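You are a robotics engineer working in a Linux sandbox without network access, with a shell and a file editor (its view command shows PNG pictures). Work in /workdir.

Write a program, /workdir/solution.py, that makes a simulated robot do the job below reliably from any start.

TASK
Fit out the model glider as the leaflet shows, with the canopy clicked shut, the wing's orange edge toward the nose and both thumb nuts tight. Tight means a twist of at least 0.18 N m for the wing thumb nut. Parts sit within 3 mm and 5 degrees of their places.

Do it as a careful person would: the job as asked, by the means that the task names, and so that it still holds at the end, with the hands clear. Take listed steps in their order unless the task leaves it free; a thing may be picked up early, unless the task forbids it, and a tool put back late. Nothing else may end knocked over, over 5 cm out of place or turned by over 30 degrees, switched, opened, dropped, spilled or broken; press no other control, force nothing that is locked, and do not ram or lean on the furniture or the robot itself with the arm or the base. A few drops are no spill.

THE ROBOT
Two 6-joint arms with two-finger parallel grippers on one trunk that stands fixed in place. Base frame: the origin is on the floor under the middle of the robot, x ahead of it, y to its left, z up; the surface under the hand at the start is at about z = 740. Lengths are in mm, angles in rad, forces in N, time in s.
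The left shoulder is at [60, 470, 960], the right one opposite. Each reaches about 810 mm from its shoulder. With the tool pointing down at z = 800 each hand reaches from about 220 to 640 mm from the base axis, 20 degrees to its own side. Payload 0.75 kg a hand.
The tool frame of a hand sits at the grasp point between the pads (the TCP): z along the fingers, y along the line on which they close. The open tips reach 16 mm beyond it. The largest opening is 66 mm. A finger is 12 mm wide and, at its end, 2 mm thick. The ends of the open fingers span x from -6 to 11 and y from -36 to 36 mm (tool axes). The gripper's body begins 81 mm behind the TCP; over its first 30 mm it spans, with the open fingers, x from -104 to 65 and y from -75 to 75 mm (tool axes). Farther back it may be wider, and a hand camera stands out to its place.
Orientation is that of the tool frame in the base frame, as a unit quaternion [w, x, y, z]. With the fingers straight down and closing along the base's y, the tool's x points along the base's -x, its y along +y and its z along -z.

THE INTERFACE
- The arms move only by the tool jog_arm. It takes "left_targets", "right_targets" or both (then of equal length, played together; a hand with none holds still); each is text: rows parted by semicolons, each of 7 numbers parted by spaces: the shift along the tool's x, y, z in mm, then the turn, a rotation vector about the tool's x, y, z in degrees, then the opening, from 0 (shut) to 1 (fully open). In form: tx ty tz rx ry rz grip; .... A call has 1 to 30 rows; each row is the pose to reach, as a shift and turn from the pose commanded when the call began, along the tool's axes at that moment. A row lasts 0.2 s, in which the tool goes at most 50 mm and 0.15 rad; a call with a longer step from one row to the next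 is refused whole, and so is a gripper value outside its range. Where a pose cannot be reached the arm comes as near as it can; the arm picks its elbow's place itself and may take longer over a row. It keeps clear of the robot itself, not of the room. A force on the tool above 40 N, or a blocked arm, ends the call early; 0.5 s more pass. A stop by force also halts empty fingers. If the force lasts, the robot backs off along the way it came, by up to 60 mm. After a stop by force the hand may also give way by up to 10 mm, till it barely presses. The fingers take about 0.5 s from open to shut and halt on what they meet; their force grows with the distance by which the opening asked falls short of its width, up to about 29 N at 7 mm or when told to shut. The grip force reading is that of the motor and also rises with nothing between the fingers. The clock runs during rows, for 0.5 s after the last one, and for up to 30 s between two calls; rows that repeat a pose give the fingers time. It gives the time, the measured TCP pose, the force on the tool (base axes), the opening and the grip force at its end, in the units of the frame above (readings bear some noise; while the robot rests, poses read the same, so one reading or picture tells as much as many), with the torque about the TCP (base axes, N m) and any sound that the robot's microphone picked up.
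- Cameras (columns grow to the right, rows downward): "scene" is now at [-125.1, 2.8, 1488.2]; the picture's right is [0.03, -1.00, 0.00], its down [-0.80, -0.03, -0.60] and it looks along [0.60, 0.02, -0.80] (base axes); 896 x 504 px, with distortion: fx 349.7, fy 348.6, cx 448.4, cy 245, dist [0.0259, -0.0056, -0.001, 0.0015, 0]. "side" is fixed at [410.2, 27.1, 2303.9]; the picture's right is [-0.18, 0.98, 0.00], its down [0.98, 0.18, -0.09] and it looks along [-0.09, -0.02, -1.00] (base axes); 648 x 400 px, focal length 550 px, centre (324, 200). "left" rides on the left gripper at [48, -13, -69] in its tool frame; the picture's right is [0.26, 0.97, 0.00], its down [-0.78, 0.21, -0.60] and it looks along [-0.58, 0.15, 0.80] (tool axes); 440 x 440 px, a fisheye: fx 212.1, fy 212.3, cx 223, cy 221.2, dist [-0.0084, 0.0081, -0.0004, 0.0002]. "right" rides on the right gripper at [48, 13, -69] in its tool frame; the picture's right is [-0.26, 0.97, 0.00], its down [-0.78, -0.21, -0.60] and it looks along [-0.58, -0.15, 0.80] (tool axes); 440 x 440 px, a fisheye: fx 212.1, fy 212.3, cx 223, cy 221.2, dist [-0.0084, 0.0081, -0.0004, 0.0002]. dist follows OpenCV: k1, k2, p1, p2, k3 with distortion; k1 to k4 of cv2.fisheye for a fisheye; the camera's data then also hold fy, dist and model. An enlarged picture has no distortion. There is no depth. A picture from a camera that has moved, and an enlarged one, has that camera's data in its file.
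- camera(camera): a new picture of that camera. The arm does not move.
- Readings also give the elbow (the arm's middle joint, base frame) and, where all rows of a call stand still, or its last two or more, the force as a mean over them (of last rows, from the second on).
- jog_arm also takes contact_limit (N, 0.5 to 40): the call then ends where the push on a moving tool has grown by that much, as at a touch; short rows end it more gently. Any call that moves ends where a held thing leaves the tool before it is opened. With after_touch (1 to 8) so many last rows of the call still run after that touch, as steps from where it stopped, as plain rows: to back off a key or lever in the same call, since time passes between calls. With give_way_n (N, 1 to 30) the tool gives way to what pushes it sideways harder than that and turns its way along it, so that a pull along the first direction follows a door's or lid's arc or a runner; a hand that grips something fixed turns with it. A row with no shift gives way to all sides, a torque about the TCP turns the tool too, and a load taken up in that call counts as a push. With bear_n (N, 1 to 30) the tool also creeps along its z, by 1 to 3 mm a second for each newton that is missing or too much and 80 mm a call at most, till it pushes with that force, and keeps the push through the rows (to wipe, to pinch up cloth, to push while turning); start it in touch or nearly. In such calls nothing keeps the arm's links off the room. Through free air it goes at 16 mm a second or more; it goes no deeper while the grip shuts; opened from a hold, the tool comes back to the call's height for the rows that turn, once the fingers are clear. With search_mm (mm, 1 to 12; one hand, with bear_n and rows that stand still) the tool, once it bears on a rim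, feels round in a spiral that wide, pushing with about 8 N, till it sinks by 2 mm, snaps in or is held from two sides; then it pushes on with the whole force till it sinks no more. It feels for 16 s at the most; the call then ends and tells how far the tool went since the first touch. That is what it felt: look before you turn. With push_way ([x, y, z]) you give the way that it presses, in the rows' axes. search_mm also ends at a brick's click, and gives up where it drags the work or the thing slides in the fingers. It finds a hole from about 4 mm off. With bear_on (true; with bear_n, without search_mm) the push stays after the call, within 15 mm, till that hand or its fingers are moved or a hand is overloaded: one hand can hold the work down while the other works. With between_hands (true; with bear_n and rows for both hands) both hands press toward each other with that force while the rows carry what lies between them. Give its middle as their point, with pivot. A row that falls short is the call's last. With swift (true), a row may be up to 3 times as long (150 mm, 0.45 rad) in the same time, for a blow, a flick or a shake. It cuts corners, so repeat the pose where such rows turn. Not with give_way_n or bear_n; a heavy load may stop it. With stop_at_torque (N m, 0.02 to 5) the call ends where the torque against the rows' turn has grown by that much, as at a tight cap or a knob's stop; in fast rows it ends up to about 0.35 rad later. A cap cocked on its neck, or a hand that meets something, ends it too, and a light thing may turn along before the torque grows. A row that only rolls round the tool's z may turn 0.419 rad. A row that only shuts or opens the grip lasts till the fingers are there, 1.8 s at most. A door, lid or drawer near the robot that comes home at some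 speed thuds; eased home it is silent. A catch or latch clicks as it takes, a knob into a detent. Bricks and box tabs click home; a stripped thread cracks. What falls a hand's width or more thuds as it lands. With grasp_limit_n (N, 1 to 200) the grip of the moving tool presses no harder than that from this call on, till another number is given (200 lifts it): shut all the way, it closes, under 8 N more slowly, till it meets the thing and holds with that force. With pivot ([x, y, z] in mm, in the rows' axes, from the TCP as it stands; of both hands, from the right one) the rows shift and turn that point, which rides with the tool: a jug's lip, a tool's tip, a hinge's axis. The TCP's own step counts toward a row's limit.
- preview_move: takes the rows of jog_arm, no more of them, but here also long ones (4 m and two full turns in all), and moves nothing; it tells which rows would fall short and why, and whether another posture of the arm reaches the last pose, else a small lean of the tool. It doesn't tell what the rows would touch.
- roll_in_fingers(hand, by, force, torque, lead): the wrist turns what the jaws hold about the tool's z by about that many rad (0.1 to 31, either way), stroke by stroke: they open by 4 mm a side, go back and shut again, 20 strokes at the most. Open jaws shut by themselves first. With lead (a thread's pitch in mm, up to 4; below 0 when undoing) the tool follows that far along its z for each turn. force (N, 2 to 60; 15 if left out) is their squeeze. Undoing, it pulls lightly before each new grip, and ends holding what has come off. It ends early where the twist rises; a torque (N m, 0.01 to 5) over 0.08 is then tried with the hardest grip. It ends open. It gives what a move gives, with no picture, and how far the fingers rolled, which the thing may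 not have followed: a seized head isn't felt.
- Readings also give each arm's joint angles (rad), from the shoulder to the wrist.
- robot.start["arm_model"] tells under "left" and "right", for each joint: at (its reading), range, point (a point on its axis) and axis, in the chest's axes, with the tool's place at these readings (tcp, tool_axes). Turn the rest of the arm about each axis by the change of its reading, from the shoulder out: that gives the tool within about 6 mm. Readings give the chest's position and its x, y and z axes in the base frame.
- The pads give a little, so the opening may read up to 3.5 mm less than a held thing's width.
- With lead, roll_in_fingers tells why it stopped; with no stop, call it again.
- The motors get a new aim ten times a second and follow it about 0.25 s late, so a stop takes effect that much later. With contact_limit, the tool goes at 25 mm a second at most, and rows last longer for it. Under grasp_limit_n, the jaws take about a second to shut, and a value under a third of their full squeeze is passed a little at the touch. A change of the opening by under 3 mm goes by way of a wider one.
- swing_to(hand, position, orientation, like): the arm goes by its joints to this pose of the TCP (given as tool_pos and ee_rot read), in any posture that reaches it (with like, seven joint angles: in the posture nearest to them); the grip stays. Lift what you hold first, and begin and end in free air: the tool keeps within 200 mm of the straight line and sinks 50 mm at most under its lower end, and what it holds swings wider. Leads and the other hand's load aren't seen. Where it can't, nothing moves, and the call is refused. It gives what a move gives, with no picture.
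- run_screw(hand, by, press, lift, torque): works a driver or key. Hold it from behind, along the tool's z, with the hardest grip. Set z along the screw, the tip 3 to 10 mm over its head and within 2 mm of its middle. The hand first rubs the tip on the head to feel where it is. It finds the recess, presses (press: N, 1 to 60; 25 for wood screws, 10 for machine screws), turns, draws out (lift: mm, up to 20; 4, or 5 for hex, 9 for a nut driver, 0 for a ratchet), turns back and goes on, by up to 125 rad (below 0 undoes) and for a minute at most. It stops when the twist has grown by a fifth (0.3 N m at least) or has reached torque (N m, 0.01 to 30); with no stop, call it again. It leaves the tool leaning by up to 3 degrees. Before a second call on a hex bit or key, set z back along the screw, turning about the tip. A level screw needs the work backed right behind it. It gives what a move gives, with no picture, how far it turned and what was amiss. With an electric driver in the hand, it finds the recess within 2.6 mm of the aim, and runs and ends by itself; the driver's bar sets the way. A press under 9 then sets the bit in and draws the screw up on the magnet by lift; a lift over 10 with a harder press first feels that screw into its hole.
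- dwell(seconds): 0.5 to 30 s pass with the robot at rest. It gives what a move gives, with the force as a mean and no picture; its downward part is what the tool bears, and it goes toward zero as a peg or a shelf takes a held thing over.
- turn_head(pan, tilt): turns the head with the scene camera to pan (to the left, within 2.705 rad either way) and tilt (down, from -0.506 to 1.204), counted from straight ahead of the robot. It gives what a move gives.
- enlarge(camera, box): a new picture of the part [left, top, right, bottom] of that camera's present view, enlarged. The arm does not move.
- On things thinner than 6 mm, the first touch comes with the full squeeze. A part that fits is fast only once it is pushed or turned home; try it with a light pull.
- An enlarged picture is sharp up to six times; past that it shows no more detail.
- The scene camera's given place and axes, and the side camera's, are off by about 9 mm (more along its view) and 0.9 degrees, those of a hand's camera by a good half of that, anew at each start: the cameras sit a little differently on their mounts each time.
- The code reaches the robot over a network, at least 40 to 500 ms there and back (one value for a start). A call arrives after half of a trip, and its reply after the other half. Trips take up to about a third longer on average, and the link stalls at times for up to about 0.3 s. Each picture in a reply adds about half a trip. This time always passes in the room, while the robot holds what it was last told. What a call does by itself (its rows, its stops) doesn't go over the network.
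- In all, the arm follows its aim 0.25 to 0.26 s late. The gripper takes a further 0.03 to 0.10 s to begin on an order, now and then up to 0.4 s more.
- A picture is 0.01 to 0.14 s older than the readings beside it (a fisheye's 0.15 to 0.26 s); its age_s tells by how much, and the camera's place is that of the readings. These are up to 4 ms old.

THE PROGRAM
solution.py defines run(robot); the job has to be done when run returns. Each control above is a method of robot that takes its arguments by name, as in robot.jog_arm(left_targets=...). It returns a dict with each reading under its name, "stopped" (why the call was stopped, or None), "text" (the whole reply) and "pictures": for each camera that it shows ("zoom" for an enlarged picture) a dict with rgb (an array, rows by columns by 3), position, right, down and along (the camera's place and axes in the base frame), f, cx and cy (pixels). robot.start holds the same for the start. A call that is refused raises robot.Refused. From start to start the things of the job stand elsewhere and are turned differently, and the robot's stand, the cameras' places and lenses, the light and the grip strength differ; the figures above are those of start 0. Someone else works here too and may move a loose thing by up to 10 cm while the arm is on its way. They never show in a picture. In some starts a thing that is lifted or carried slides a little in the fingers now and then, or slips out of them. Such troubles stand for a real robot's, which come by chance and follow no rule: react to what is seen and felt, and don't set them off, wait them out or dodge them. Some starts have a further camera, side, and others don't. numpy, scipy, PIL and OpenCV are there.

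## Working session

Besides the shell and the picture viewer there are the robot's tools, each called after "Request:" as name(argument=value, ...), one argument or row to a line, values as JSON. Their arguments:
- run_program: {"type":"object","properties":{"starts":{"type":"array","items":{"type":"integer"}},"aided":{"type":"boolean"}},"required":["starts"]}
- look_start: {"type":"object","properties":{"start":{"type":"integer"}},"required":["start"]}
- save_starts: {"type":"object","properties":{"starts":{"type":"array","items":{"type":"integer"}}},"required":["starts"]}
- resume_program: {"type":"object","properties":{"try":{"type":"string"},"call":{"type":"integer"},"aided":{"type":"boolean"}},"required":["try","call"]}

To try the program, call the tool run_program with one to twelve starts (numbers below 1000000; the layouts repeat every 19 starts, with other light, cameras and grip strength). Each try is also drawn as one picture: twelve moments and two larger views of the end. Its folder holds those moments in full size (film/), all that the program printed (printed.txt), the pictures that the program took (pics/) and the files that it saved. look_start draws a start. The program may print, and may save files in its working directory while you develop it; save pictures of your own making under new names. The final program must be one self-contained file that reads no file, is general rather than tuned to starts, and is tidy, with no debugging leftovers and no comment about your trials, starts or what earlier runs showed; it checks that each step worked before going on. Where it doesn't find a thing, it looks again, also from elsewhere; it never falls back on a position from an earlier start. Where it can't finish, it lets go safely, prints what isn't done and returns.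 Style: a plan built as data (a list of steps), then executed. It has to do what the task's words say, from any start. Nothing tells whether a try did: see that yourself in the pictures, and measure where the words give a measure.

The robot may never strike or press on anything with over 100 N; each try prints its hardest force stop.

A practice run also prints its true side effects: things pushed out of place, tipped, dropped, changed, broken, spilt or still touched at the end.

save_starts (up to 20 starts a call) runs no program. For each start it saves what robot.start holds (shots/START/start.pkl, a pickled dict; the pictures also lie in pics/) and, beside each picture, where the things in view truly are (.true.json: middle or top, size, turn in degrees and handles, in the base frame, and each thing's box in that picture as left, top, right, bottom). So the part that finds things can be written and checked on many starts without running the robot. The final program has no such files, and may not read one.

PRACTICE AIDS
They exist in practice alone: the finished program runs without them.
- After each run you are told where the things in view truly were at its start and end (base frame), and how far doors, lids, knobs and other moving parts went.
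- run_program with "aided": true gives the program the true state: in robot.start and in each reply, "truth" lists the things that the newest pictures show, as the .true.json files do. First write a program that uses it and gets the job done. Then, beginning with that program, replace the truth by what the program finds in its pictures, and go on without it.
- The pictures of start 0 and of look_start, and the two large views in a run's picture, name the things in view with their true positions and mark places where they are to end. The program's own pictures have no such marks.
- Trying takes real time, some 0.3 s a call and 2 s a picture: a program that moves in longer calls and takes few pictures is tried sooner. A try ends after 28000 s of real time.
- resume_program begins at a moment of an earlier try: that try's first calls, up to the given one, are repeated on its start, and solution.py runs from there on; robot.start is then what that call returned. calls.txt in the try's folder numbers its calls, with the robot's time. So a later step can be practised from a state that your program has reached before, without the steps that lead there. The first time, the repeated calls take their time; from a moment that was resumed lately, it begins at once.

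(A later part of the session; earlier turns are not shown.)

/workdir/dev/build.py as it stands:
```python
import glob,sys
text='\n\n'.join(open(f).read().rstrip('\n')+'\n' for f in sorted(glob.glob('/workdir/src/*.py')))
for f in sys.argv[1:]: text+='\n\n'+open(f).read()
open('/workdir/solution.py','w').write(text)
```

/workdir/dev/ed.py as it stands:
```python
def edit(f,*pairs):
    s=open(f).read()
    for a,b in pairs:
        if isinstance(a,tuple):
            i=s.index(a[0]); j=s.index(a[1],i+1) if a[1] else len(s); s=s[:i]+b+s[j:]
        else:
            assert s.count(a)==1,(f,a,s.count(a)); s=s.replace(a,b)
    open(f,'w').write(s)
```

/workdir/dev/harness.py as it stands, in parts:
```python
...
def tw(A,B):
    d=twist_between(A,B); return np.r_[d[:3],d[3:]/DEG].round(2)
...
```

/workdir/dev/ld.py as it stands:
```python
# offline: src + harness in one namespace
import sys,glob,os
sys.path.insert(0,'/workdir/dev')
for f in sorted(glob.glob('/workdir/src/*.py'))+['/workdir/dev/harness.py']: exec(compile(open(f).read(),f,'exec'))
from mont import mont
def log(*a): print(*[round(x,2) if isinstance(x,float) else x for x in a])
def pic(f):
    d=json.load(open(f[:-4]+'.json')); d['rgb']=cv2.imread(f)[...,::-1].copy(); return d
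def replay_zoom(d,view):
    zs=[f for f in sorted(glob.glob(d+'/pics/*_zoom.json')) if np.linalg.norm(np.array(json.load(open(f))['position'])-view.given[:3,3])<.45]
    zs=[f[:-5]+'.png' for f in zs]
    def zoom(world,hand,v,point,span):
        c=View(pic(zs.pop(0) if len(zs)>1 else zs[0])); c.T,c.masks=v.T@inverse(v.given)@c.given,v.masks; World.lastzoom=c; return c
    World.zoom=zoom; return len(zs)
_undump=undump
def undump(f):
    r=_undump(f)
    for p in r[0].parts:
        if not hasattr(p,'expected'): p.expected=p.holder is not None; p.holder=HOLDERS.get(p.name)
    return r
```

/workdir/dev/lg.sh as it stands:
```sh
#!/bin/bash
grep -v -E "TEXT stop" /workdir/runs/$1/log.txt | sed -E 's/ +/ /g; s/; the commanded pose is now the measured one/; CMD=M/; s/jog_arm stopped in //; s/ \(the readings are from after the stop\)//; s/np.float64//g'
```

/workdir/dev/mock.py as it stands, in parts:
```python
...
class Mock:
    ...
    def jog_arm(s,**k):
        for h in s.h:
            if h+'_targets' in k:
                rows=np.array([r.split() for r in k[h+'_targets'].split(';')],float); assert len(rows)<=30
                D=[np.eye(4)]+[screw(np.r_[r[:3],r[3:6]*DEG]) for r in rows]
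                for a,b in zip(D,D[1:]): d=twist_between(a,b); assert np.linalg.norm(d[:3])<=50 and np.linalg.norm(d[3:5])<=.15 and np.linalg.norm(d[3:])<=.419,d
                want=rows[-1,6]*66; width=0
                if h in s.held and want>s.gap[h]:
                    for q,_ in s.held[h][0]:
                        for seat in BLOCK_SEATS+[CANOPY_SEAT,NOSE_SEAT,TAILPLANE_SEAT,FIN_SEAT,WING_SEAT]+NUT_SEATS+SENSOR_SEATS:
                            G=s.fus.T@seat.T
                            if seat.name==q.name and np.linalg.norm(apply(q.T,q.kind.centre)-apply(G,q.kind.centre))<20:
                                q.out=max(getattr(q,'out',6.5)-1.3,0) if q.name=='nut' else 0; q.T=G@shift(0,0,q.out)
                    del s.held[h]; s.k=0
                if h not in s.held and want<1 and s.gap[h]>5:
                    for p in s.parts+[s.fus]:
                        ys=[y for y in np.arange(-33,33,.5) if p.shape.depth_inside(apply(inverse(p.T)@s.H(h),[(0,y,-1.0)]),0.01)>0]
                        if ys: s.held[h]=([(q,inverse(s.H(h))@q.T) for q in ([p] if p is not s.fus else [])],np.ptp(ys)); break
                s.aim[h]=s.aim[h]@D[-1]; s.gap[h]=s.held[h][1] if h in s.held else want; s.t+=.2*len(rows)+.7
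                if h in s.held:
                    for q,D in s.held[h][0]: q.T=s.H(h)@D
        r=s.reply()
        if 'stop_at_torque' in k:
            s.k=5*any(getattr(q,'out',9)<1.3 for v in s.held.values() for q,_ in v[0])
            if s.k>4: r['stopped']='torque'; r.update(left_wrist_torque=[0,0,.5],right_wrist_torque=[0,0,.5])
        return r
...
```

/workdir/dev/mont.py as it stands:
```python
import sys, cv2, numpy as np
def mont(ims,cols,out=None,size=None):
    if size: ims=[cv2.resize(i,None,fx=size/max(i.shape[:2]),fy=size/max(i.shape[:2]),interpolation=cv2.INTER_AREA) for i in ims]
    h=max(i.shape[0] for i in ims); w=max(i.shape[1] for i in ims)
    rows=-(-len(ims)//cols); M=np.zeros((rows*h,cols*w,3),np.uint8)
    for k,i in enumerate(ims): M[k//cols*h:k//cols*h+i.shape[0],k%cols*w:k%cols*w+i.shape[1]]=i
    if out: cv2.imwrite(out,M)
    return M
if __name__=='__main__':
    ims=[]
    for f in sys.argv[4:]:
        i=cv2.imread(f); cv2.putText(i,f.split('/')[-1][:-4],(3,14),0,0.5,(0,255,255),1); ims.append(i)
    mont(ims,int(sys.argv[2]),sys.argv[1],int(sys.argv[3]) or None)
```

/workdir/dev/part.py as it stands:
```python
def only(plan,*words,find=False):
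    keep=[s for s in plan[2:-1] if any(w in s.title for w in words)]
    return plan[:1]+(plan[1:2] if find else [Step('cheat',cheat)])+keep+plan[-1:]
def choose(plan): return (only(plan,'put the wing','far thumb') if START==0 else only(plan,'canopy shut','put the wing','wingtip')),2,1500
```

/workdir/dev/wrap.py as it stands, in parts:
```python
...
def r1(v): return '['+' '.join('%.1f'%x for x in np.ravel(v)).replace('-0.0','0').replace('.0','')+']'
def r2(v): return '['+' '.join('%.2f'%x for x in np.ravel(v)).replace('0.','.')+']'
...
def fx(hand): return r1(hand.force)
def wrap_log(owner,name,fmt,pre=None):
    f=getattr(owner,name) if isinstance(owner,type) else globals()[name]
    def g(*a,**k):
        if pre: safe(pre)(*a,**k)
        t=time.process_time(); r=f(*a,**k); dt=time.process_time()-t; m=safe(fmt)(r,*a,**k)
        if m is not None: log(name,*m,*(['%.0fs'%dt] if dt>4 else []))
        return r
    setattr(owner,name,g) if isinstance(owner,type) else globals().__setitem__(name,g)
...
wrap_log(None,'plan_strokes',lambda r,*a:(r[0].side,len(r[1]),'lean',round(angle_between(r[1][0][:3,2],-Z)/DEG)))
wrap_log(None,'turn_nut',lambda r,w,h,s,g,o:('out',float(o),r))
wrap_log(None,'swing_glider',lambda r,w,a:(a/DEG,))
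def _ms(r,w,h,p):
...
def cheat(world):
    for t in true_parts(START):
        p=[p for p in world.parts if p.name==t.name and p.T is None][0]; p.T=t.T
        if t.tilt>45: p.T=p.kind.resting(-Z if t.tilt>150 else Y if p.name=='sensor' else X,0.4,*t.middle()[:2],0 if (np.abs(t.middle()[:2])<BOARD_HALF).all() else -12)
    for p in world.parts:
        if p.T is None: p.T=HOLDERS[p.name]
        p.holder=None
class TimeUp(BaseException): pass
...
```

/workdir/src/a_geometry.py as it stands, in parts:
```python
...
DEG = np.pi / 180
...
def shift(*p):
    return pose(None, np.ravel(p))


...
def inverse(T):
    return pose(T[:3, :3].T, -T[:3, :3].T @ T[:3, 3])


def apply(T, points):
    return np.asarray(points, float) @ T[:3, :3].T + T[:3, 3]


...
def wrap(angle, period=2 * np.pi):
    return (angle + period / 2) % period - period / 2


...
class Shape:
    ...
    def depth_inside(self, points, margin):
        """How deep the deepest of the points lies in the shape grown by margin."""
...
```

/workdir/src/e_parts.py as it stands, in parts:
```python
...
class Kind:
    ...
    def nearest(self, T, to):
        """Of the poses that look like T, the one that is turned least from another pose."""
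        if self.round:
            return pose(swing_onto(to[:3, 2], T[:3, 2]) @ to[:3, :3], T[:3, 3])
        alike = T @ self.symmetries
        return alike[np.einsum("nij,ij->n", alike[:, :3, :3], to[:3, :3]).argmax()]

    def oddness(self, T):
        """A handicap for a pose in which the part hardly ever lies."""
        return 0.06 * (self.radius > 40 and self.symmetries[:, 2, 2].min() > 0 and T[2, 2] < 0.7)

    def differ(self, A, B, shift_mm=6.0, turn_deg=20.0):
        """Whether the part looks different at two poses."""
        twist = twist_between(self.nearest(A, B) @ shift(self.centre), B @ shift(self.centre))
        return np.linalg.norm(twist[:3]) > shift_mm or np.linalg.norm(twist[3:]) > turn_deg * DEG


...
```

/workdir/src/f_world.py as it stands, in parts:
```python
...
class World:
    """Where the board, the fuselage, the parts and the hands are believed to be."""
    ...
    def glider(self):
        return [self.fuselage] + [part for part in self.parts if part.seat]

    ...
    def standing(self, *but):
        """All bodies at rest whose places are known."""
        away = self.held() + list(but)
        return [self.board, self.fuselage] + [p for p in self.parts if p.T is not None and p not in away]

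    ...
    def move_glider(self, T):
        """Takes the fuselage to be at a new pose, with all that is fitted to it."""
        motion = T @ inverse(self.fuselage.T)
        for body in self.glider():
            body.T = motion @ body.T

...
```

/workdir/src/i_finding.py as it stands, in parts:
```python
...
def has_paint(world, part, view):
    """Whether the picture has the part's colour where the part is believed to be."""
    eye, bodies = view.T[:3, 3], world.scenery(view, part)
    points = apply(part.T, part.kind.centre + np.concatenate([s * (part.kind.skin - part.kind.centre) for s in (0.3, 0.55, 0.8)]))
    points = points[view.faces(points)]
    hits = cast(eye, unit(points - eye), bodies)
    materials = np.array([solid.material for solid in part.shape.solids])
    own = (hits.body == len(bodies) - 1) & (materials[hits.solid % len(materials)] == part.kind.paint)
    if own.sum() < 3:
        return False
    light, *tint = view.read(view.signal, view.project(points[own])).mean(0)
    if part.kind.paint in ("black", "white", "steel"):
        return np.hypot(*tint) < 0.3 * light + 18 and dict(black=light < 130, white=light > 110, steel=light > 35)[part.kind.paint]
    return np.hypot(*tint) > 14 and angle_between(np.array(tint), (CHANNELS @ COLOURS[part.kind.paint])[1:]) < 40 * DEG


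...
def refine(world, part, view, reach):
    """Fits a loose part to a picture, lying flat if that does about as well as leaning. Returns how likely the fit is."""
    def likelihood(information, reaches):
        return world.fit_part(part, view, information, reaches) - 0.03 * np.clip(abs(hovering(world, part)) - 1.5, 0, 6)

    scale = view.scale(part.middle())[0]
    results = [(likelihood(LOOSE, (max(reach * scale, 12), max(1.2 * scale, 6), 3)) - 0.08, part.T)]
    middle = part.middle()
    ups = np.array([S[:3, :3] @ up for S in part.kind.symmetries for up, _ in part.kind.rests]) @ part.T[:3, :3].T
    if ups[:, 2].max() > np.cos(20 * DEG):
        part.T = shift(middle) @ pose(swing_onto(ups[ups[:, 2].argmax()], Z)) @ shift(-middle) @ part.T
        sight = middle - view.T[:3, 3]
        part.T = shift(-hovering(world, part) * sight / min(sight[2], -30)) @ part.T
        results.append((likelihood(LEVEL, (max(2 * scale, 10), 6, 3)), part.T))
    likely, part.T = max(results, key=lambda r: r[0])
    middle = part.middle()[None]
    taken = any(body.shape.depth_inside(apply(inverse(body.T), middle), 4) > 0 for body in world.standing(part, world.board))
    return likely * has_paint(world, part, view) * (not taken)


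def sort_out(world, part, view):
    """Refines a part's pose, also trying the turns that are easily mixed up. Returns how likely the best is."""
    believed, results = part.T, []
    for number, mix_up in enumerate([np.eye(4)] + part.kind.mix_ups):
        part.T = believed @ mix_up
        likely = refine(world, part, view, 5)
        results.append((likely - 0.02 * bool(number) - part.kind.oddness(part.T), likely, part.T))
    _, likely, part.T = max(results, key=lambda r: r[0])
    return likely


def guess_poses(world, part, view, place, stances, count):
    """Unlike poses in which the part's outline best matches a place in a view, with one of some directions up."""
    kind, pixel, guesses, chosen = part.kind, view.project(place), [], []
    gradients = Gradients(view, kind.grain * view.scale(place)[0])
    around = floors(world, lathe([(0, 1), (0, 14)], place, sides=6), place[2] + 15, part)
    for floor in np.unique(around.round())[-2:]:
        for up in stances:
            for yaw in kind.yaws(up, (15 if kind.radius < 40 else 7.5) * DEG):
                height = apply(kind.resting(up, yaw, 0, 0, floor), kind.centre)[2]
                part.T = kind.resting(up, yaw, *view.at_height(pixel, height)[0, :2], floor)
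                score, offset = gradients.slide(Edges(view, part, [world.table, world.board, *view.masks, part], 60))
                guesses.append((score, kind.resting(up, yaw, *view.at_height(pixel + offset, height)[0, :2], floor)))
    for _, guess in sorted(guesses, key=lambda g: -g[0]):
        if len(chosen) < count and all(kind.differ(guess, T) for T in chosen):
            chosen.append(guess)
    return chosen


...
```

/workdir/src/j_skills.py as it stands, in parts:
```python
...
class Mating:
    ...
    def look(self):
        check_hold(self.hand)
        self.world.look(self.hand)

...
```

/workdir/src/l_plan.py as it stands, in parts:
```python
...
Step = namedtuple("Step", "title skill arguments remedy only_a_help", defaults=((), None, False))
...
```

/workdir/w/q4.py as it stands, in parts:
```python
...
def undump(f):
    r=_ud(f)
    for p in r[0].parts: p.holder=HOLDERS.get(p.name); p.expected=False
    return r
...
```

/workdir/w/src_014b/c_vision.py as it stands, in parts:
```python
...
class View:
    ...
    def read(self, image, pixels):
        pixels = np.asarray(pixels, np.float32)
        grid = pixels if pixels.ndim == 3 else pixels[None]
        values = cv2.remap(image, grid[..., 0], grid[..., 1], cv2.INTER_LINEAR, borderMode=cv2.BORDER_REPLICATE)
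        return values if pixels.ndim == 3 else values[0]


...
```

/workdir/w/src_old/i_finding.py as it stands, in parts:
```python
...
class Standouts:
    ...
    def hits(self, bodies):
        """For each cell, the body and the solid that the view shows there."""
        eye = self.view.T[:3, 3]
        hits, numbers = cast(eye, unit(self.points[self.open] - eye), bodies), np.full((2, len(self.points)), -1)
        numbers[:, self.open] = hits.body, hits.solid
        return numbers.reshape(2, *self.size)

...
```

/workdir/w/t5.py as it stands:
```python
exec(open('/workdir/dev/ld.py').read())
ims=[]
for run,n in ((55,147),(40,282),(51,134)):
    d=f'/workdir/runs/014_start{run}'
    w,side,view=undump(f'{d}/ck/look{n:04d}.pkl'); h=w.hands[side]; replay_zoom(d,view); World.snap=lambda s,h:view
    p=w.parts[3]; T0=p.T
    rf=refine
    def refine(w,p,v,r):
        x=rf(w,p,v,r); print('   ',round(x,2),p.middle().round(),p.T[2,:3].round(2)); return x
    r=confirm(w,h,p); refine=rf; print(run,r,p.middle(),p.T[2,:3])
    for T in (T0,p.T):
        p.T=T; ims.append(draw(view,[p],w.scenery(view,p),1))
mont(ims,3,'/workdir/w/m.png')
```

View /workdir/w/m.png

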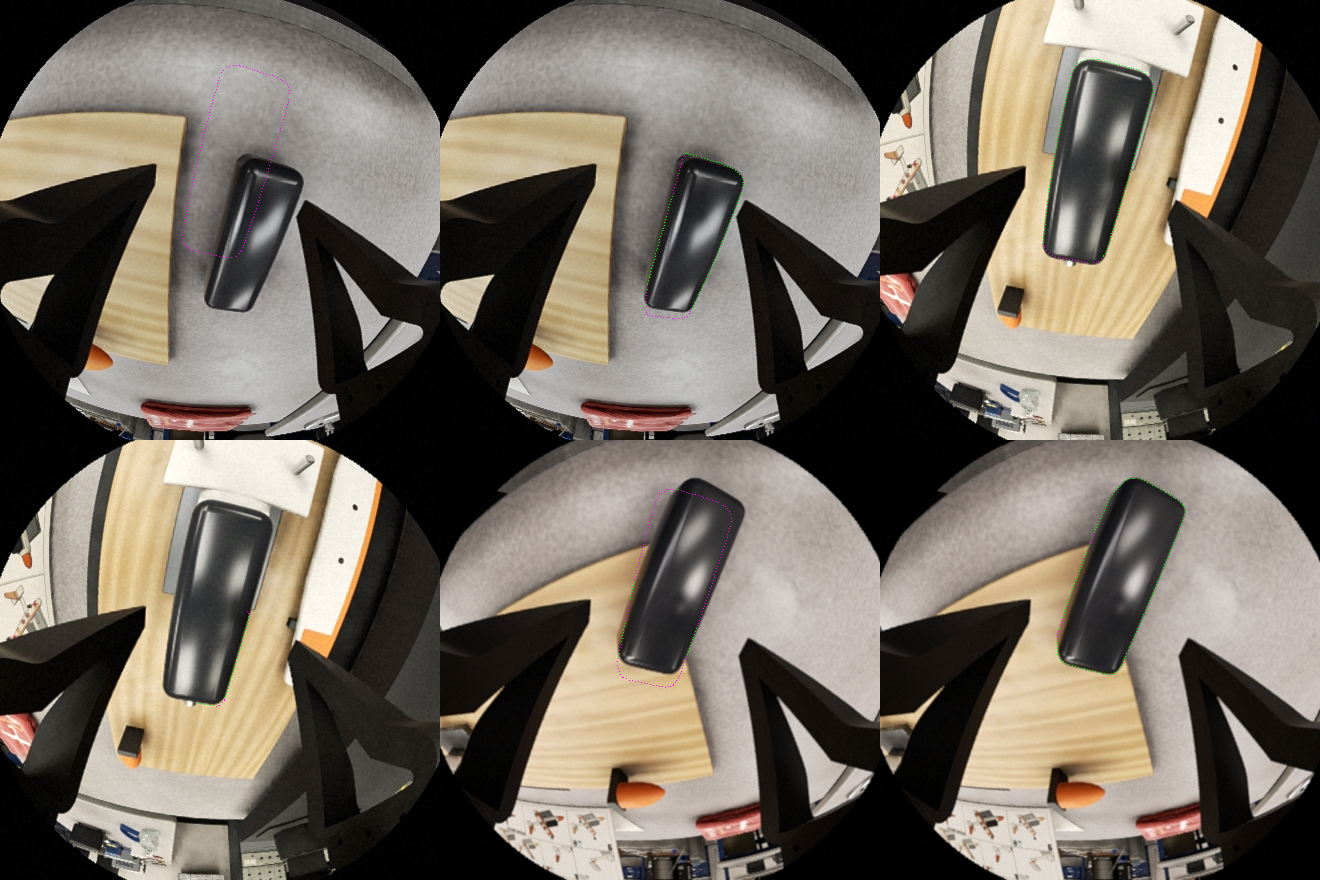

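```bash
cd /workdir; python3 - <<'E'
exec(open('dev/ed.py').read())
edit('src/i_finding.py',
('''    if own.sum() < 3:
        return False
''','''    hidden = np.array([not body.mask for body in bodies[:-1]] + [False, False])[hits.body]
    if own.sum() < 3 or hidden.mean() > 0.75:
        return False
'''),
('''    taken = any(body.shape.depth_inside(apply(inverse(body.T), middle), 4) > 0 for body in world.standing(part, world.board))
''','''    others = world.standing(part, world.board, *(world.glider()[1:] if part.name == "canopy" else []))
    taken = any(body.shape.depth_inside(apply(inverse(body.T), middle), 4) > 0 for body in others)
'''),
(('def sort_out(','def guess_poses('),'''def sort_out(world, part, view):
    """Refines a part's pose, also trying the poses that are easily mixed up with it. Returns how likely the best is."""
    for _ in range(3):
        believed, results = part.T, []
        for number, mix_up in enumerate([np.eye(4)] + part.kind.mix_ups):
            part.T = believed @ mix_up
            likely = refine(world, part, view, 5)
            results.append((likely - 0.02 * bool(number) - part.kind.oddness(part.T), likely, part.T))
        _, likely, part.T = max(results, key=lambda r: r[0])
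        if likely > 0.75 or not part.kind.differ(part.T, believed):
            break
    return likely


'''))
E
python3 w/t5.py | grep -v "^    "
```

```text
55 True [-60.52 482.59   3.18] [-0.01  0.    1.  ]
40 True [14.14 88.89 92.49] [0.01 0.05 1.  ]
51 True [-112.42  439.04   13.67] [-0.15 -0.13  0.98]
```

```bash
cd /workdir; cat > w/t6.py <<'E'
exec(open('/workdir/dev/ld.py').read())
import re,collections
S=collections.defaultdict(list)
for run in sys.argv[1:]:
    d=f'/workdir/runs/014_start{run}'
    for l in open(d+'/log.txt'):
        m=re.match(r'\[(\d+) \d+\] see .* hold',l)
        if not m: continue
        n=int(m[1]); w1,side,v1,z1=undump(f'{d}/ck/seen{n:04d}.pkl'); w,side,view=undump(f'{d}/ck/look{n-1:04d}.pkl'); h=w.hands[side]; h1=w1.hands[side]
        def zoom(world,hand,v,point,span): z1.T,z1.masks=v.T@inverse(v.given)@z1.given,v.masks; return z1
        World.zoom=zoom; t=time.time(); w.look(h,view); dt=time.time()-t; k=h.holding.kind
        e=tw(h1.hold@shift(k.centre),k.nearest(h.hold,h1.hold)@shift(k.centre)); S[h.holding.name].append((h.hold_support,h1.hold_support,dt))
        if np.abs(e[:3]).max()>.8 or np.abs(e[3:]).max()>1.5: print(run,n,h.holding.name,e.round(1),round(h1.hold_support,2),round(h.hold_support,2),flush=True)
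for k,v in S.items(): print(k,len(v),np.mean(v,0),np.min(v,0))
E
(python3 w/t6.py 40 42 49 > w/o1.txt 2>&1 &  python3 w/t6.py 44 55 > w/o2.txt 2>&1; wait); cat w/o1.txt w/o2.txt
```

```text
40 211 canopy [14.3 -0.1  3.  -0.5 -0.  -0. ] 0.58 0.79
42 136 battery [-1.3  0.7  1.8  0.3 -2.3  0.8] 0.77 0.74
42 700 sensor [-0.4  0.   0.8 -0.4  0.1 -0.5] 0.55 0.59
49 82 battery [-0.8  0.2  1.   1.1 -1.9  0.6] 0.59 0.6
ballast 17 [0.68 0.7  1.31] [0.6  0.58 0.7 ]
battery 18 [0.72 0.74 1.44] [0.51 0.51 0.37]
logger 16 [0.64 0.64 1.76] [0.55 0.51 1.41]
canopy 16 [0.84 0.83 0.83] [0.79 0.58 0.63]
nose 9 [0.78 0.78 0.95] [0.74 0.74 0.55]
tailplane 8 [0.79 0.82 0.89] [0.72 0.76 0.56]
fin 9 [0.67 0.69 1.76] [0.6  0.59 1.67]
wing 9 [0.82 0.84 1.07] [0.77 0.79 0.98]
nut 17 [0.69 0.71 1.83] [0.44 0.51 1.17]
sensor 17 [0.57 0.57 1.94] [0.5  0.5  0.92]
44 369 nut [-0.7 -0.4  0.6  1.9 -3.9  0.5] 0.66 0.68
ballast 8 [0.69 0.7  1.44] [0.67 0.68 1.21]
battery 9 [0.7  0.72 1.61] [0.67 0.64 0.8 ]
logger 12 [0.7  0.71 1.43] [0.57 0.57 0.72]
canopy 10 [0.87 0.88 0.75] [0.82 0.86 0.63]
nose 10 [0.8  0.8  0.98] [0.71 0.69 0.5 ]
tailplane 9 [0.8  0.83 0.94] [0.78 0.79 0.54]
fin 9 [0.67 0.68 2.3 ] [0.63 0.64 2.01]
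wing 9 [0.83 0.85 1.16] [0.81 0.82 0.85]
nut 26 [0.68 0.68 2.19] [0.58 0.55 1.37]
sensor 13 [0.52 0.54 2.25] [0.46 0.49 1.92]
```

```bash
cd /workdir; python3 - <<'E'
exec(open('dev/ed.py').read())
edit('dev/wrap.py',
("wrap_log(None,'turn_nut',lambda r,w,h,s,g,o:('out',float(o),r))","wrap_log(None,'turn_nut',lambda r,w,h,s,g,o,sn:('out',float(o),r))"),
("wrap_log(None,'swing_glider',lambda r,w,a:(a/DEG,))","wrap_log(None,'slide_glider',lambda r,w,g:(r1(tw(g,w.fuselage.T)),))\nwrap_log(None,'plan_slide',lambda r,w,g,re:(r1(tw(shift(10,0,0),g)),float(r[0]),r[1].side,r1(r[2][:3,3]),r2(r[2][:3,2])))\nwrap_log(World,'relocate',lambda r,w,*a:(r,r1(tw(shift(10,0,0),w.fuselage.T))))\nwrap_log(World,'move_glider',lambda r,w,T:(r1(tw(shift(10,0,0),T)),fx(w.hands['left']),fx(w.hands['right'])) if sys._getframe(3).f_code.co_name=='slide_glider' else None)"),
("        p.holder=None","        p.expected=False"))
open('dev/part.py','w').write('''def choose(plan): return only(plan,'click the canopy','wing on its','within reach','back where'),2,900\n''')
E
python3 dev/build.py dev/harness.py dev/wrap.py dev/part.py; timeout 570 python3 dev/mock.py 14 2>&1 | tail -5; grep -E "=====|TROUBLE|slide|move_gl|relocate|DEVERR" /tmp/mock_start14/log.txt | cut -c1-200
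```

```text
                                                             ~~~~~~^^^^^^
  File "/workdir/solution.py", line 2719, in choose
    def choose(plan): return only(plan,'click the canopy','wing on its','within reach','back where'),2,900
                             ^^^^
NameError: name 'only' is not definedgrep: /tmp/mock_start14/log.txt: No such file or directory
```

```bash
cd /workdir; cat >> dev/wrap.py <<'E'
def only(plan,*words,find=False):
    keep=[s for s in plan[2:-1] if any(w in s.title for w in words)]
    return plan[:1]+(plan[1:2] if find else [Step('cheat',cheat)])+keep+plan[-1:]
E
python3 dev/build.py dev/harness.py dev/wrap.py dev/part.py; timeout 570 python3 dev/mock.py 14 2>&1 | tail -5; grep -E "=====|TROUBLE|slide|move_gl|relocate|DEVERR" /tmp/mock_start14/log.txt | cut -c1-200
```

```text
Couldn't bring the far wing within reach: can't find the glider.
Couldn't bring the far wing within reach: ValueError('zero-size array to reduction operation minimum which has no identity.
Couldn't put the glider back where it stood: LinAlgError('SVD did not converge').
Couldn't put the glider back where it stood: LinAlgError('SVD did not converge').
Not done: put the glider back where it stood.
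[0 0] ===== find the kit
[10 12] ===== cheat
[10 12] ===== click the canopy shut
[44 51] ===== put the wing on its studs
[80 102] ===== bring the far wing within reach
[80 102] plan_slide [-20.2 -149.9 0 0 0 -24] inf left [0 60 54.7] [.00 .71 -.71]
[80 102] plan_slide [-20.2 -149.9 0 0 0 -12] inf left [0 60 54.7] [.00 .71 -.71]
[80 102] plan_slide [-10.2 -149.9 0 0 0 -24] inf left [0 60 54.7] [.00 .71 -.71]
[80 102] plan_slide [-0.2 -149.9 0 0 0 -24] inf left [0 60 54.7] [.00 .71 -.71]
[80 102] plan_slide [-10.2 -149.9 0 0 0 -12] inf left [0 60 54.7] [.00 .71 -.71]
[80 102] plan_slide [-20.2 -149.9 0 0 0 0] 2.34 left [0 120 54.7] [-.00 -.50 -.87]
[80 102] plan_slide [-20.2 -149.9 0 0 0 0] 2.34 left [0 120 54.7] [-.00 -.50 -.87]
[89 127] move_glider [-16.9 -151.1 0 0 0 0.2] [0 0 0] [0 0 0]
[90 127] relocate False [-17.5 -148 0 0 0 -0.9]
[96 138] relocate False [-18.8 -147.2 0 0 0 -0.6]
[96 138] DEVERR LinAlgError('SVD did not converge')
[96 138] TROUBLE Trouble("can't find the glider")
[100 143] TROUBLE Traceback (most recent call last):
[100 143] TROUBLE Traceback (most recent call last):
[104 147] TROUBLE Traceback (most recent call last):
[104 147] ===== put the glider back where it stood
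[104 147] TROUBLE Traceback (most recent call last):
[108 151] TROUBLE Traceback (most recent call last):
[108 151] TROUBLE Traceback (most recent call last):
[112 155] TROUBLE Traceback (most recent call last):
[112 155] TROUBLE Traceback (most recent call last):
[112 155] TROUBLE Traceback (most recent call last):
```

```bash
cd /workdir; sed -i 's/        motion = T @ inverse(self.fuselage.T)/        motion = T @ np.linalg.inv(self.fuselage.T)/' src/f_world.py; sed -i 's/if p is not s.fus else \[\])/if p is not s.fus else [s.fus]+[q for q in s.parts if q.T[2,3]>50])/; s/if seat.name==q.name and/if q is not s.fus and len(s.held[h][0])==1 and seat.name==q.name and/' dev/mock.py; python3 dev/build.py dev/harness.py dev/wrap.py dev/part.py; timeout 570 python3 dev/mock.py 14 2>&1 | tail -5; grep -E "=====|TROUBLE|slide_gl|move_gl|relocate|DEVERR" /tmp/mock_start14/log.txt | cut -c1-200
```

```text
Couldn't put the glider back where it stood: can't find the glider.
The glider is fitted out.
[0 0] ===== find the kit
[10 12] ===== cheat
[10 12] ===== click the canopy shut
[44 51] ===== put the wing on its studs
[80 102] ===== bring the far wing within reach
[89 127] move_glider [-16.9 -151.1 0 0 0 0.2] [0 0 0] [0 0 0]
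[96 138] slide_glider [10.8 0.8 0 0 0 0.7] 8s
[96 138] ===== put the glider back where it stood
[105 162] move_glider [7 1.7 0 0 0 0.4] [0 0 0] [0 0 0]
[106 162] relocate False [8.8 6.5 0 0 0 0.4]
[107 166] move_glider [-6.5 -8.8 0 0 0 -0.4] [0 0 0] [0 0 0]
[108 166] relocate False [-2.3 -8.8 0 0 0 -0.3]
[113 172] relocate False [-4.5 -10.8 0 0 0 0.7] 5s
[113 172] relocate False [-4.5 -10.8 0 0 0 0.7] 19s
[113 172] TROUBLE Trouble("can't find the glider")
[119 177] relocate False [-7.8 -19 0 0 0 -1.2]
[119 177] relocate False [-7.8 -19 0 0 0 -1.2] 19s
[119 177] TROUBLE Trouble("can't find the glider")
[119 177] ===== take the hands clear
```

Request:
run_program(
  starts=[5,14,9,16],
)

```text
start 5: the program ran to its end; ended at 284 s after 145 calls; force stops 0; side effects: none; picture: runs/017_start5/film.png
truly, at the start (base frame, mm): glider fuselage middle [505.0, -37.0, 801.0], turned -90.0 degrees; nose ballast middle [473.0, 383.0, 764.0], turned 12.0 degrees; model battery middle [594.0, 400.0, 759.0], turned 130.0 degrees; flight logger middle [412.0, 309.0, 764.0], turned -112.0 degrees; glider wing middle [395.0, -45.0, 766.0], turned 0.0 degrees; wingtip sensor middle [363.0, -288.0, 770.0], turned 145.0 degrees; wingtip sensor middle [657.0, -373.0, 758.0], turned 156.0 degrees; tailplane middle [535.0, -315.0, 766.0], turned -90.0 degrees; tail fin middle [570.0, -418.0, 789.0], turned -90.0 degrees; glider nose middle [585.0, 303.0, 785.0], turned 88.0 degrees; canopy middle [490.0, 275.0, 768.0], turned -90.0 degrees; wing thumb nut middle [437.0, -503.0, 747.0], turned -138.0 degrees; wing thumb nut middle [622.0, -190.0, 759.0], turned -106.0 degrees; glider kit board middle [495.0, -45.0, 771.0], turned -90.0 degrees
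truly, at the end (base frame, mm): glider fuselage middle [495.0, -43.0, 801.0], turned -91.0 degrees; nose ballast middle [473.0, 383.0, 764.0], turned 12.0 degrees; model battery middle [594.0, 400.0, 759.0], turned 130.0 degrees; flight logger middle [412.0, 309.0, 764.0], turned -112.0 degrees; glider wing middle [495.0, -56.0, 831.0], turned -91.0 degrees; wingtip sensor middle [363.0, -288.0, 770.0], turned 145.0 degrees; wingtip sensor middle [657.0, -373.0, 758.0], turned 156.0 degrees; tailplane middle [535.0, -315.0, 766.0], turned -90.0 degrees; tail fin middle [570.0, -418.0, 789.0], turned -90.0 degrees; glider nose middle [585.0, 303.0, 786.0], turned 88.0 degrees; canopy middle [497.0, 44.0, 843.0], turned -91.0 degrees; wing thumb nut middle [437.0, -503.0, 747.0], turned -138.0 degrees; wing thumb nut middle [483.0, -444.0, 759.0], turned -114.0 degrees; test rod middle [670.0, -710.0, 930.0], turned 95.0 degrees
The glider is fitted out.

start 14: the program ran to its end; ended at 231 s after 117 calls; force stops 0; side effects: none; picture: runs/017_start14/film.png
truly, at the start (base frame, mm): glider fuselage middle [505.0, 13.0, 801.0], turned -90.0 degrees; nose ballast middle [363.0, 419.0, 764.0], turned -176.0 degrees; model battery middle [477.0, 349.0, 764.0], turned -175.0 degrees; flight logger middle [531.0, 323.0, 764.0], turned -92.0 degrees; glider wing middle [395.0, 5.0, 766.0], turned 0.0 degrees; wingtip sensor middle [665.0, -266.0, 758.0], turned 169.0 degrees; wingtip sensor middle [421.0, -462.0, 758.0], turned 77.0 degrees; tailplane middle [535.0, -265.0, 766.0], turned -90.0 degrees; tail fin middle [570.0, -368.0, 789.0], turned -90.0 degrees; glider nose middle [585.0, 353.0, 785.0], turned 89.0 degrees; canopy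 middle [554.0, 458.0, 765.0], turned -139.0 degrees; wing thumb nut middle [617.0, -387.0, 759.0], turned 112.0 degrees; wing thumb nut middle [348.0, -382.0, 750.0], turned 120.0 degrees; glider kit board middle [495.0, 5.0, 771.0], turned -90.0 degrees
truly, at the end (base frame, mm): glider fuselage middle [501.0, 21.0, 801.0], turned -91.0 degrees; nose ballast middle [363.0, 419.0, 764.0], turned -176.0 degrees; model battery middle [477.0, 349.0, 764.0], turned -175.0 degrees; flight logger middle [531.0, 323.0, 764.0], turned -93.0 degrees; glider wing middle [502.0, 8.0, 831.0], turned -92.0 degrees; wingtip sensor middle [665.0, -266.0, 758.0], turned 169.0 degrees; wingtip sensor middle [421.0, -462.0, 758.0], turned 77.0 degrees; tailplane middle [535.0, -265.0, 766.0], turned -90.0 degrees; tail fin middle [570.0, -368.0, 789.0], turned -90.0 degrees; glider nose middle [585.0, 353.0, 785.0], turned 88.0 degrees; canopy middle [503.0, 108.0, 843.0], turned 89.0 degrees; wing thumb nut middle [617.0, -387.0, 759.0], turned 112.0 degrees; wing thumb nut middle [348.0, -382.0, 750.0], turned 120.0 degrees; test rod middle [670.0, -660.0, 930.0], turned 95.0 degrees; test rod middle [670.0, -720.0, 930.0], turned 96.0 degrees
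The glider is fitted out.

start 9: the program ran to its end; ended at 207 s after 118 calls; force stops 0; side effects: none; picture: runs/017_start9/film.png
truly, at the start (base frame, mm): glider fuselage middle [505.0, 63.0, 801.0], turned -90.0 degrees; nose ballast middle [414.0, 514.0, 752.0], turned 165.0 degrees; model battery middle [467.0, 408.0, 764.0], turned 61.0 degrees; flight logger middle [371.0, 390.0, 764.0], turned 107.0 degrees; glider wing middle [395.0, 55.0, 766.0], turned 0.0 degrees; wingtip sensor middle [418.0, -219.0, 770.0], turned 58.0 degrees; wingtip sensor middle [388.0, -173.0, 770.0], turned 120.0 degrees; tailplane middle [535.0, -215.0, 766.0], turned -90.0 degrees; tail fin middle [570.0, -318.0, 789.0], turned -90.0 degrees; glider nose middle [585.0, 403.0, 786.0], turned 89.0 degrees; canopy middle [506.0, 518.0, 764.0], turned -130.0 degrees; wing thumb nut middle [527.0, -357.0, 759.0], turned -164.0 degrees; wing thumb nut middle [359.0, -418.0, 747.0], turned -114.0 degrees; glider kit board middle [495.0, 55.0, 771.0], turned -90.0 degrees
truly, at the end (base frame, mm): glider fuselage middle [512.0, 68.0, 801.0], turned -89.0 degrees; nose ballast middle [414.0, 514.0, 752.0], turned 165.0 degrees; model battery middle [467.0, 408.0, 764.0], turned 61.0 degrees; flight logger middle [371.0, 390.0, 764.0], turned 107.0 degrees; glider wing middle [511.0, 56.0, 831.0], turned -89.0 degrees; wingtip sensor middle [418.0, -219.0, 770.0], turned 58.0 degrees; wingtip sensor middle [388.0, -173.0, 770.0], turned 120.0 degrees; tailplane middle [535.0, -215.0, 766.0], turned -90.0 degrees; tail fin middle [570.0, -318.0, 789.0], turned -90.0 degrees; glider nose middle [585.0, 403.0, 786.0], turned 88.0 degrees; canopy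 middle [510.0, 155.0, 843.0], turned 91.0 degrees; wing thumb nut middle [527.0, -357.0, 759.0], turned -164.0 degrees; wing thumb nut middle [359.0, -418.0, 747.0], turned -114.0 degrees; test rod middle [670.0, -610.0, 930.0], turned 95.0 degrees; test rod middle [670.0, -670.0, 930.0], turned 96.0 degrees; test rod middle [670.0, -730.0, 930.0], turned 87.0 degrees
The glider is fitted out.

start 16: the program ran to its end; ended at 251 s after 128 calls; force stops 0; side effects: none; picture: runs/017_start16/film.png
truly, at the start (base frame, mm): glider fuselage middle [455.0, 63.0, 801.0], turned -90.0 degrees; nose ballast middle [374.0, 515.0, 752.0], turned 141.0 degrees; model battery middle [484.0, 520.0, 753.0], turned -170.0 degrees; flight logger middle [293.0, 488.0, 752.0], turned 11.0 degrees; glider wing middle [345.0, 55.0, 766.0], turned 0.0 degrees; wingtip sensor middle [576.0, -294.0, 770.0], turned -124.0 degrees; wingtip sensor middle [560.0, -338.0, 770.0], turned 45.0 degrees; tailplane middle [485.0, -215.0, 766.0], turned -90.0 degrees; tail fin middle [520.0, -318.0, 789.0], turned -90.0 degrees; glider nose middle [535.0, 403.0, 786.0], turned 88.0 degrees; canopy middle [440.0, 375.0, 768.0], turned -90.0 degrees; wing thumb nut middle [605.0, -340.0, 747.0], turned -146.0 degrees; wing thumb nut middle [295.0, -275.0, 747.0], turned 131.0 degrees; glider kit board middle [445.0, 55.0, 771.0], turned -90.0 degrees
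truly, at the end (base frame, mm): glider fuselage middle [461.0, 67.0, 801.0], turned -88.0 degrees; nose ballast middle [374.0, 515.0, 752.0], turned 141.0 degrees; model battery middle [484.0, 520.0, 753.0], turned -170.0 degrees; flight logger middle [293.0, 488.0, 752.0], turned 11.0 degrees; glider wing middle [461.0, 54.0, 831.0], turned -89.0 degrees; wingtip sensor middle [576.0, -294.0, 770.0], turned -124.0 degrees; wingtip sensor middle [560.0, -338.0, 770.0], turned 45.0 degrees; tailplane middle [485.0, -215.0, 766.0], turned -90.0 degrees; tail fin middle [520.0, -318.0, 789.0], turned -90.0 degrees; glider nose middle [535.0, 403.0, 786.0], turned 87.0 degrees; canopy middle [458.0, 153.0, 843.0], turned -88.0 degrees; wing thumb nut middle [605.0, -340.0, 747.0], turned -146.0 degrees; wing thumb nut middle [295.0, -275.0, 747.0], turned 131.0 degrees; test rod middle [620.0, -610.0, 930.0], turned 95.0 degrees; test rod middle [620.0, -670.0, 930.0], turned 96.0 degrees; test rod middle [620.0, -730.0, 930.0], turned 87.0 degrees
Couldn't put the wing on its studs: the left hand was stopped on its way.
The glider is fitted out.
```

```bash
cd /workdir; for k in 5 14 9 16; do echo "-- $k"; dev/lg.sh 017_start$k | sed -n '/within reach/,$p' | grep -E "=====|TROUBLE|slide|move_gl|relocate|DEVERR|see|grip|STOP" | grep -v " inf " | cut -c1-150; done; dev/lg.sh 017_start16 | sed -n '/put the wing/,/within/p' | cut -c1-170 | head -30
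```

```text
-- 5
[83 138] ===== bring the far wing within reach
[83 138] plan_slide [-20.7 -150.3 0 0 0 0] 3.97 right [0 60 54.7] [.00 .50 -.87]
[86 153] see r d [0.8 0.7 -0.9 0 0 -0.1] fus [0.1 -0.3 0] sup 0.59
[91 161] see r d [-0.2 0.2 -0.2 0 0.1 0] fus [0.1 -0.3 0] sup None
[95 168] grip 0.0 23.2 [128.3 -143.5 10.4]
[98 170] see r d [0.2 -0.1 -0.3 0 -0.1 -0.1] fus [0.1 -0.2 0] sup None hold [0.9 0.8 -0.4 -0.4 0.6 0] 0.51
[101 176] see r d [-0.3 0.8 -0.2 0.1 0.1 0] fus [0.1 -0.2 0] sup None hold [-0.2 -0.2 -0.3 -0.1 0.3 0] 0.6
[106 186] grip 47.2 47.1 [-9.4 -398.4 10.5]
[108 190] grip 66.0 66.1 [-8.6 -397.8 56.5]
[108 190] plan_slide [-20.7 -150.3 0 0 0 0] 4.0 right [0 60 54.7] [.00 .50 -.87]
[111 200] see r d [0.5 -0.9 -0.9 -0.1 -0.1 0] fus [0.1 0.3 -0.1] sup 0.74
[114 206] grip 0.0 45.6 [10.7 60.2 51.4]
[116 215] move_glider [-25.4 -139.2 0 0 0 1.3] [6.8 -1.1 3.4] [12.4 11.8 -5.3]
[117 215] see r d [-0.3 -0.2 -0.8 0 0.1 0] fus [-25.6 -140.4 1.2] sup 0.67
[118 220] move_glider [-24.6 -144.1 0 0 0 1] [6.8 -1.1 3.4] [7.3 11 -6.3]
[119 220] see r d [0.1 0 -0.1 0 0 0] fus [-25.4 -143.2 0.9] sup 0.63
[121 224] grip 66.0 65.7 [-14.1 -82.3 50.9]
[124 229] see r d [-0.2 0.1 0 0 0 0.1] fus [-25.2 -142.9 1.3] sup 0.65
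[124 229] slide_glider [-4.5 7.4 0 0 0 1.2]
[124 229] ===== put the glider back where it stood
[124 229] plan_slide [-0.7 -0.3 0 0 0 0] 3.48 left [0 120 54.7] [-.00 -.71 -.71]
[127 237] see l d [0.3 1.6 -1 0.2 0.1 0] fus [-25.2 -143.6 1.2] sup 0.64
[131 246] grip 0.0 45.6 [-17.3 -24.4 53.8]
[133 254] move_glider [-18.1 -18.3 0 0 0 -1.8] [8.8 -12.2 -6.2] [7.4 1.1 3.1]
[134 254] see l d [0.1 0.4 -0.3 0.1 0 0.1] fus [-17.5 -17.6 -1.6] sup 0.61
[135 260] move_glider [-13.5 -4.9 0 0 0 -1.9] [-1.5 -7.4 -4.9] [7.4 1.1 3.1]
[136 260] see l d [-0.1 -0.1 0.1 0 0 0] fus [-13 -6.2 -1.8] sup 0.62
[137 265] move_glider [-9.7 -4.6 0 0 0 -1] [0.1 -2.4 -2.5] [7.4 1.1 3.1]
[138 265] see l d [-0.1 -0.1 0.1 0 0 0] fus [-10.2 -6.2 -1.2] sup 0.63
[140 270] grip 66.0 65.7 [1.9 114.5 53.6]
[144 280] see r d [-0.2 0.2 -0.1 0 0 0] fus [-10.3 -6.2 -1.2] sup 0.65
[144 280] slide_glider [-9.6 -5.9 0 0 0 -1.2]
[144 280] ===== take the hands clear
-- 14
[82 143] ===== bring the far wing within reach
[82 143] plan_slide [-20.6 -149.7 0 0 0 0] 2.25 left [0 120 54.7] [-.00 -.50 -.87]
[82 143] plan_slide [-20.6 -149.7 0 0 0 0] 2.25 left [0 120 54.7] [-.00 -.50 -.87]
[85 156] see l d [0.1 0.4 0.1 0 0 0] fus [0.5 0.7 -0.3] sup 0.69
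[88 162] grip 0.0 45.8 [11.9 121.3 53.3]
[90 171] move_glider [2.9 -129.6 0 0 0 2.2] [-12.3 18.2 4.5] [8 -0.1 2.9]
[91 171] see l d [0.3 0.1 0.2 0 -0.1 0] fus [3 -129.6 2.2] sup 0.69
[92 177] move_glider [-12.9 -149.8 0 0 0 1] [-2.8 8.3 4.3] [8 -0.1 2.9]
[93 177] see l d [0.4 0.1 0 0 0 0] fus [-13.9 -148.3 1.1] sup 0.69
[95 181] grip 66.0 65.8 [-5.5 -28 52.4]
[99 190] see r d [0.8 0.3 -0.1 0.1 -0.1 -0.1] fus [-14.6 -148.5 0.9] sup 0.6
[99 190] slide_glider [6 1.2 0 0 0 0.8]
[99 190] ===== put the glider back where it stood
[99 190] plan_slide [-0.6 0.3 0 0 0 0] 2.29 left [0 120 54.7] [-.00 -.50 -.87]
[102 198] see l d [0.3 0.1 0.7 0 0 0] fus [-14.5 -148.4 0.8] sup 0.71
[106 207] grip 0.0 45.8 [-5.8 -27.8 53.2]
[108 215] move_glider [-12.9 -13.9 0 0 0 -1.2] [12.4 -12 -0.2] [5.9 0.3 3.2]
[109 215] see l d [-0.3 0 0.1 0 0 0] fus [-12.7 -13.3 -0.7] sup 0.69
[110 219] move_glider [-1.9 6.8 0 0 0 -1.1] [-9.4 1.4 0.4] [5.9 0.3 3.2]
[111 219] see l d [-0.1 0.1 0 0 0 0] fus [-3.1 8.2 -1.1] sup 0.7
[113 223] grip 66.0 65.8 [10 128.9 53]
[116 227] see l d [0 -0.1 -0.9 0 0.1 0] fus [-3.6 8.3 -1.5] sup 0.66
[116 227] slide_glider [-2.9 8 0 0 0 -1.6]
[116 227] ===== take the hands clear
-- 9
[84 135] ===== bring the far wing within reach
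[84 135] plan_slide [-20.5 149.5 0 0 0 0.1] 0.67 left [0 60 54.7] [-.00 -.13 -.99]
[84 135] plan_slide [-20.5 149.5 0 0 0 0.1] 0.67 left [0 60 54.7] [-.00 -.13 -.99]
[88 149] see l d [-0.5 0 0.1 0.1 -0.1 -0.2] fus [-0.7 -1.5 1.1] sup 0.54
[91 155] grip 0.0 45.8 [8.4 60.1 53.8]
[93 163] move_glider [-26.3 136.1 0 0 0 -1.1] [11.6 -11 -7.2] [5.9 -0.6 3.3]
[94 163] see l d [-0.2 0 0.1 0 0 0] fus [-26.6 137.3 -1.2] sup 0.54
[95 166] move_glider [-25.2 144.9 0 0 0 -0.6] [9.5 -10.4 -6.3] [5.9 -0.6 3.3]
[96 166] see l d [0 -0.1 0.2 0 0 0] fus [-25.1 145.9 -0.1] sup 0.56
[98 170] grip 66.0 65.9 [-14.9 208.3 54.1]
[101 174] see l d [-0.3 -0.1 -0.8 0 0 0.1] fus [-25.7 146.5 0.2] sup 0.64
[101 174] slide_glider [-5.2 -2.9 0 0 0 0.1]
[101 174] ===== put the glider back where it stood
[101 174] plan_slide [-0.5 -0.5 0 0 0 0.1] 0.68 left [0 60 54.7] [-.00 -.13 -.99]
[103 176] see l d [-0.1 -0.1 0.1 0 -0.1 0] fus [-25.6 146.5 0.2] sup 0.66
[107 184] grip 0.0 45.8 [-16.3 207 52.1]
[109 192] move_glider [9 16.8 0 0 0 1] [-14.8 17.3 5] [5.9 -0.6 3.3]
[110 192] see l d [-0.2 0.1 0 0 0.1 0.1] fus [8.2 16 1.2] sup 0.66
[111 196] move_glider [8.3 4.5 0 0 0 1] [-12.3 18 5.4] [5.9 -0.6 3.3]
[112 196] see l d [-0.1 -0.1 0 0 0 0] fus [7.1 5.6 1.2] sup 0.68
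[114 200] grip 66.0 65.9 [16.6 65.6 50.4]
[117 203] see l d [0.5 0.3 0.3 0 -0.1 0] fus [6.1 5.8 1.1] sup 0.75
[117 203] slide_glider [6.7 6.3 0 0 0 1.1]
[117 203] ===== take the hands clear
-- 16
[101 187] ===== bring the far wing within reach
[101 187] plan_slide [-19.7 59.9 0 0 0 0] 0.6 left [0 60 54.7] [.00 .00 -1.00]
[101 187] plan_slide [-19.7 59.9 0 0 0 0] 0.6 left [0 60 54.7] [.00 .00 -1.00]
[104 199] see l d [-0.1 -0.4 -0.3 0 0 0] fus [1 -0.8 0] sup 0.66
[106 205] grip 0.0 45.8 [11.5 60.4 51.8]
[107 210] move_glider [-23.3 50.8 0 0 0 -0.8] [11.9 -13.5 -6.2] [7.1 0.8 4.1]
[108 210] see l d [0.2 -0.5 0.6 -0.1 0 0] fus [-22.9 50.6 -0.7] sup 0.63
[110 214] grip 66.0 65.8 [-11.4 112 52.2]
[113 218] see l d [0 0.3 -0.4 0.1 0.1 0.1] fus [-23.1 50.3 -0.6] sup 0.51
[113 218] slide_glider [-3.3 -9.5 0 0 0 -0.6]
[113 218] ===== put the glider back where it stood
[113 218] plan_slide [0.3 -0.1 0 0 0 0] 0.6 left [0 60 54.7] [.00 .00 -1.00]
[115 221] see l d [0.1 -0.1 0.3 0 0 0] fus [-23 50.7 -0.6] sup 0.65
[118 229] grip 0.0 45.6 [-11.9 110 54.8]
[119 234] move_glider [2.9 11.7 0 0 0 0.6] [-13.8 15.8 5.8] [7.1 0.8 4.1]
[120 234] see l d [0 -0.3 0.3 -0.1 0 0] fus [2.9 11.9 0.4] sup 0.71
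[121 238] move_glider [6.2 4.5 0 0 0 1.2] [-12.2 17.9 5.5] [7.1 0.8 4.1]
[122 238] see l d [0.1 -0.1 0.2 0 0 0] fus [5.9 4.3 1.2] sup 0.72
[124 242] grip 66.0 65.7 [15 62.4 54.4]
[127 246] see l d [-0.1 0.3 -0.4 0.1 0.1 0] fus [6.2 4.4 1.4] sup 0.63
[127 246] slide_glider [5.9 4.5 0 0 0 1.3]
[127 246] ===== take the hands clear
[50 93] ===== put the wing on its studs
[50 93] plan_route wing 1.76 left z [-.00 .13 -.99] w 56 stage None
[52 101] relocate False [0.7 -0.5 0 0 0 0]
[52 101] see l d [-0.9 0.3 0.8 -0.1 0.1 0.1] fus [0.7 -0.5 0] sup 0.42
[52 101] confirm wing True [-99.9 -0.9 14.3] up[-.00 .00 1.00] 0.78
[55 107] relocate False [0.7 -0.3 0 0 0 -0.1]
[55 107] see l d [-0.1 -0.2 0.2 0 0 0] fus [0.7 -0.3 -0.1] sup 0.32
[56 110] creep l [1.1 0.8 0.1 0.6 0.1 0.1] [-8.9 14.5 2.1]
[57 112] grip 0.0 55.2 [-97.2 -41 13]
[58 114] pick_up wing True gap 55.2 [-0.3 0.5 -6.6]
[59 116] STOPPED row 7 (left hand): the held thing left the tool; CMD=M
[59 116] TROUBLE Trouble('the left hand was stopped on its way')
[61 119] grip 12.0 12.0 [-94.2 -35.2 143]
[63 121] grip 66.0 65.9 [-101.1 -523.3 292]
[65 124] see l d [-0.4 0.5 0.2 0.1 0 -0.1] fus [0.8 -0.7 -0.3] sup 0.56
[68 132] see r d [-0.5 -0.1 0.7 0 -0.1 0] fus [0.9 -0.5 -0.2] sup 0.65
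[68 132] plan_route wing 1.79 left z [-.00 .13 -.99] w 56 stage None
[71 142] relocate False [0.9 -0.4 0 0 0 -0.1]
[71 142] see l d [-0.4 -0.2 0.2 0 0 0] fus [0.9 -0.4 -0.1] sup 0.4
[71 142] confirm wing True [-100.4 -0.4 14.5] up[-.00 .00 1.00] 0.77
[73 147] creep l [1.1 -0.4 -1.6 -0.2 0.5 0.1] [0.7 -3.5 0.9]
[75 149] relocate False [1.1 -0.5 0 0 0 -0.2]
[75 149] see l d [0 0.1 0 0 0 0] fus [1.1 -0.5 -0.2] sup 0.28
[76 152] creep l [1.2 1.8 -0.5 0 0.2 0.2] [-2.5 5 2.8]
[77 154] creep l [0.6 -0.3 -0.3 0.2 -0.5 -0.1] [-2.2 3.7 2.5]
[78 155] grip 0.0 55.2 [-99.5 -20.2 12.6]
[79 157] pick_up wing True gap 55.2 [-0.3 0.9 -5.9]
[82 162] see l d [0.3 0.1 0.7 0.1 -0.1 -0.1] fus [0.9 -0.3 -0.2] sup 0.58 hold [1 0.2 0.3 -0.1 -0.3 0] 0.79
[82 162] look [-0.9 -0.1 47.7] rot [-0.8 -0.4 0.2] F [2.2 -3.8 3.4]
[84 167] creep l [-0.7 1.1 -1.4 0.4 0.8 0.1] [-9.4 11.4 -2.4]
```

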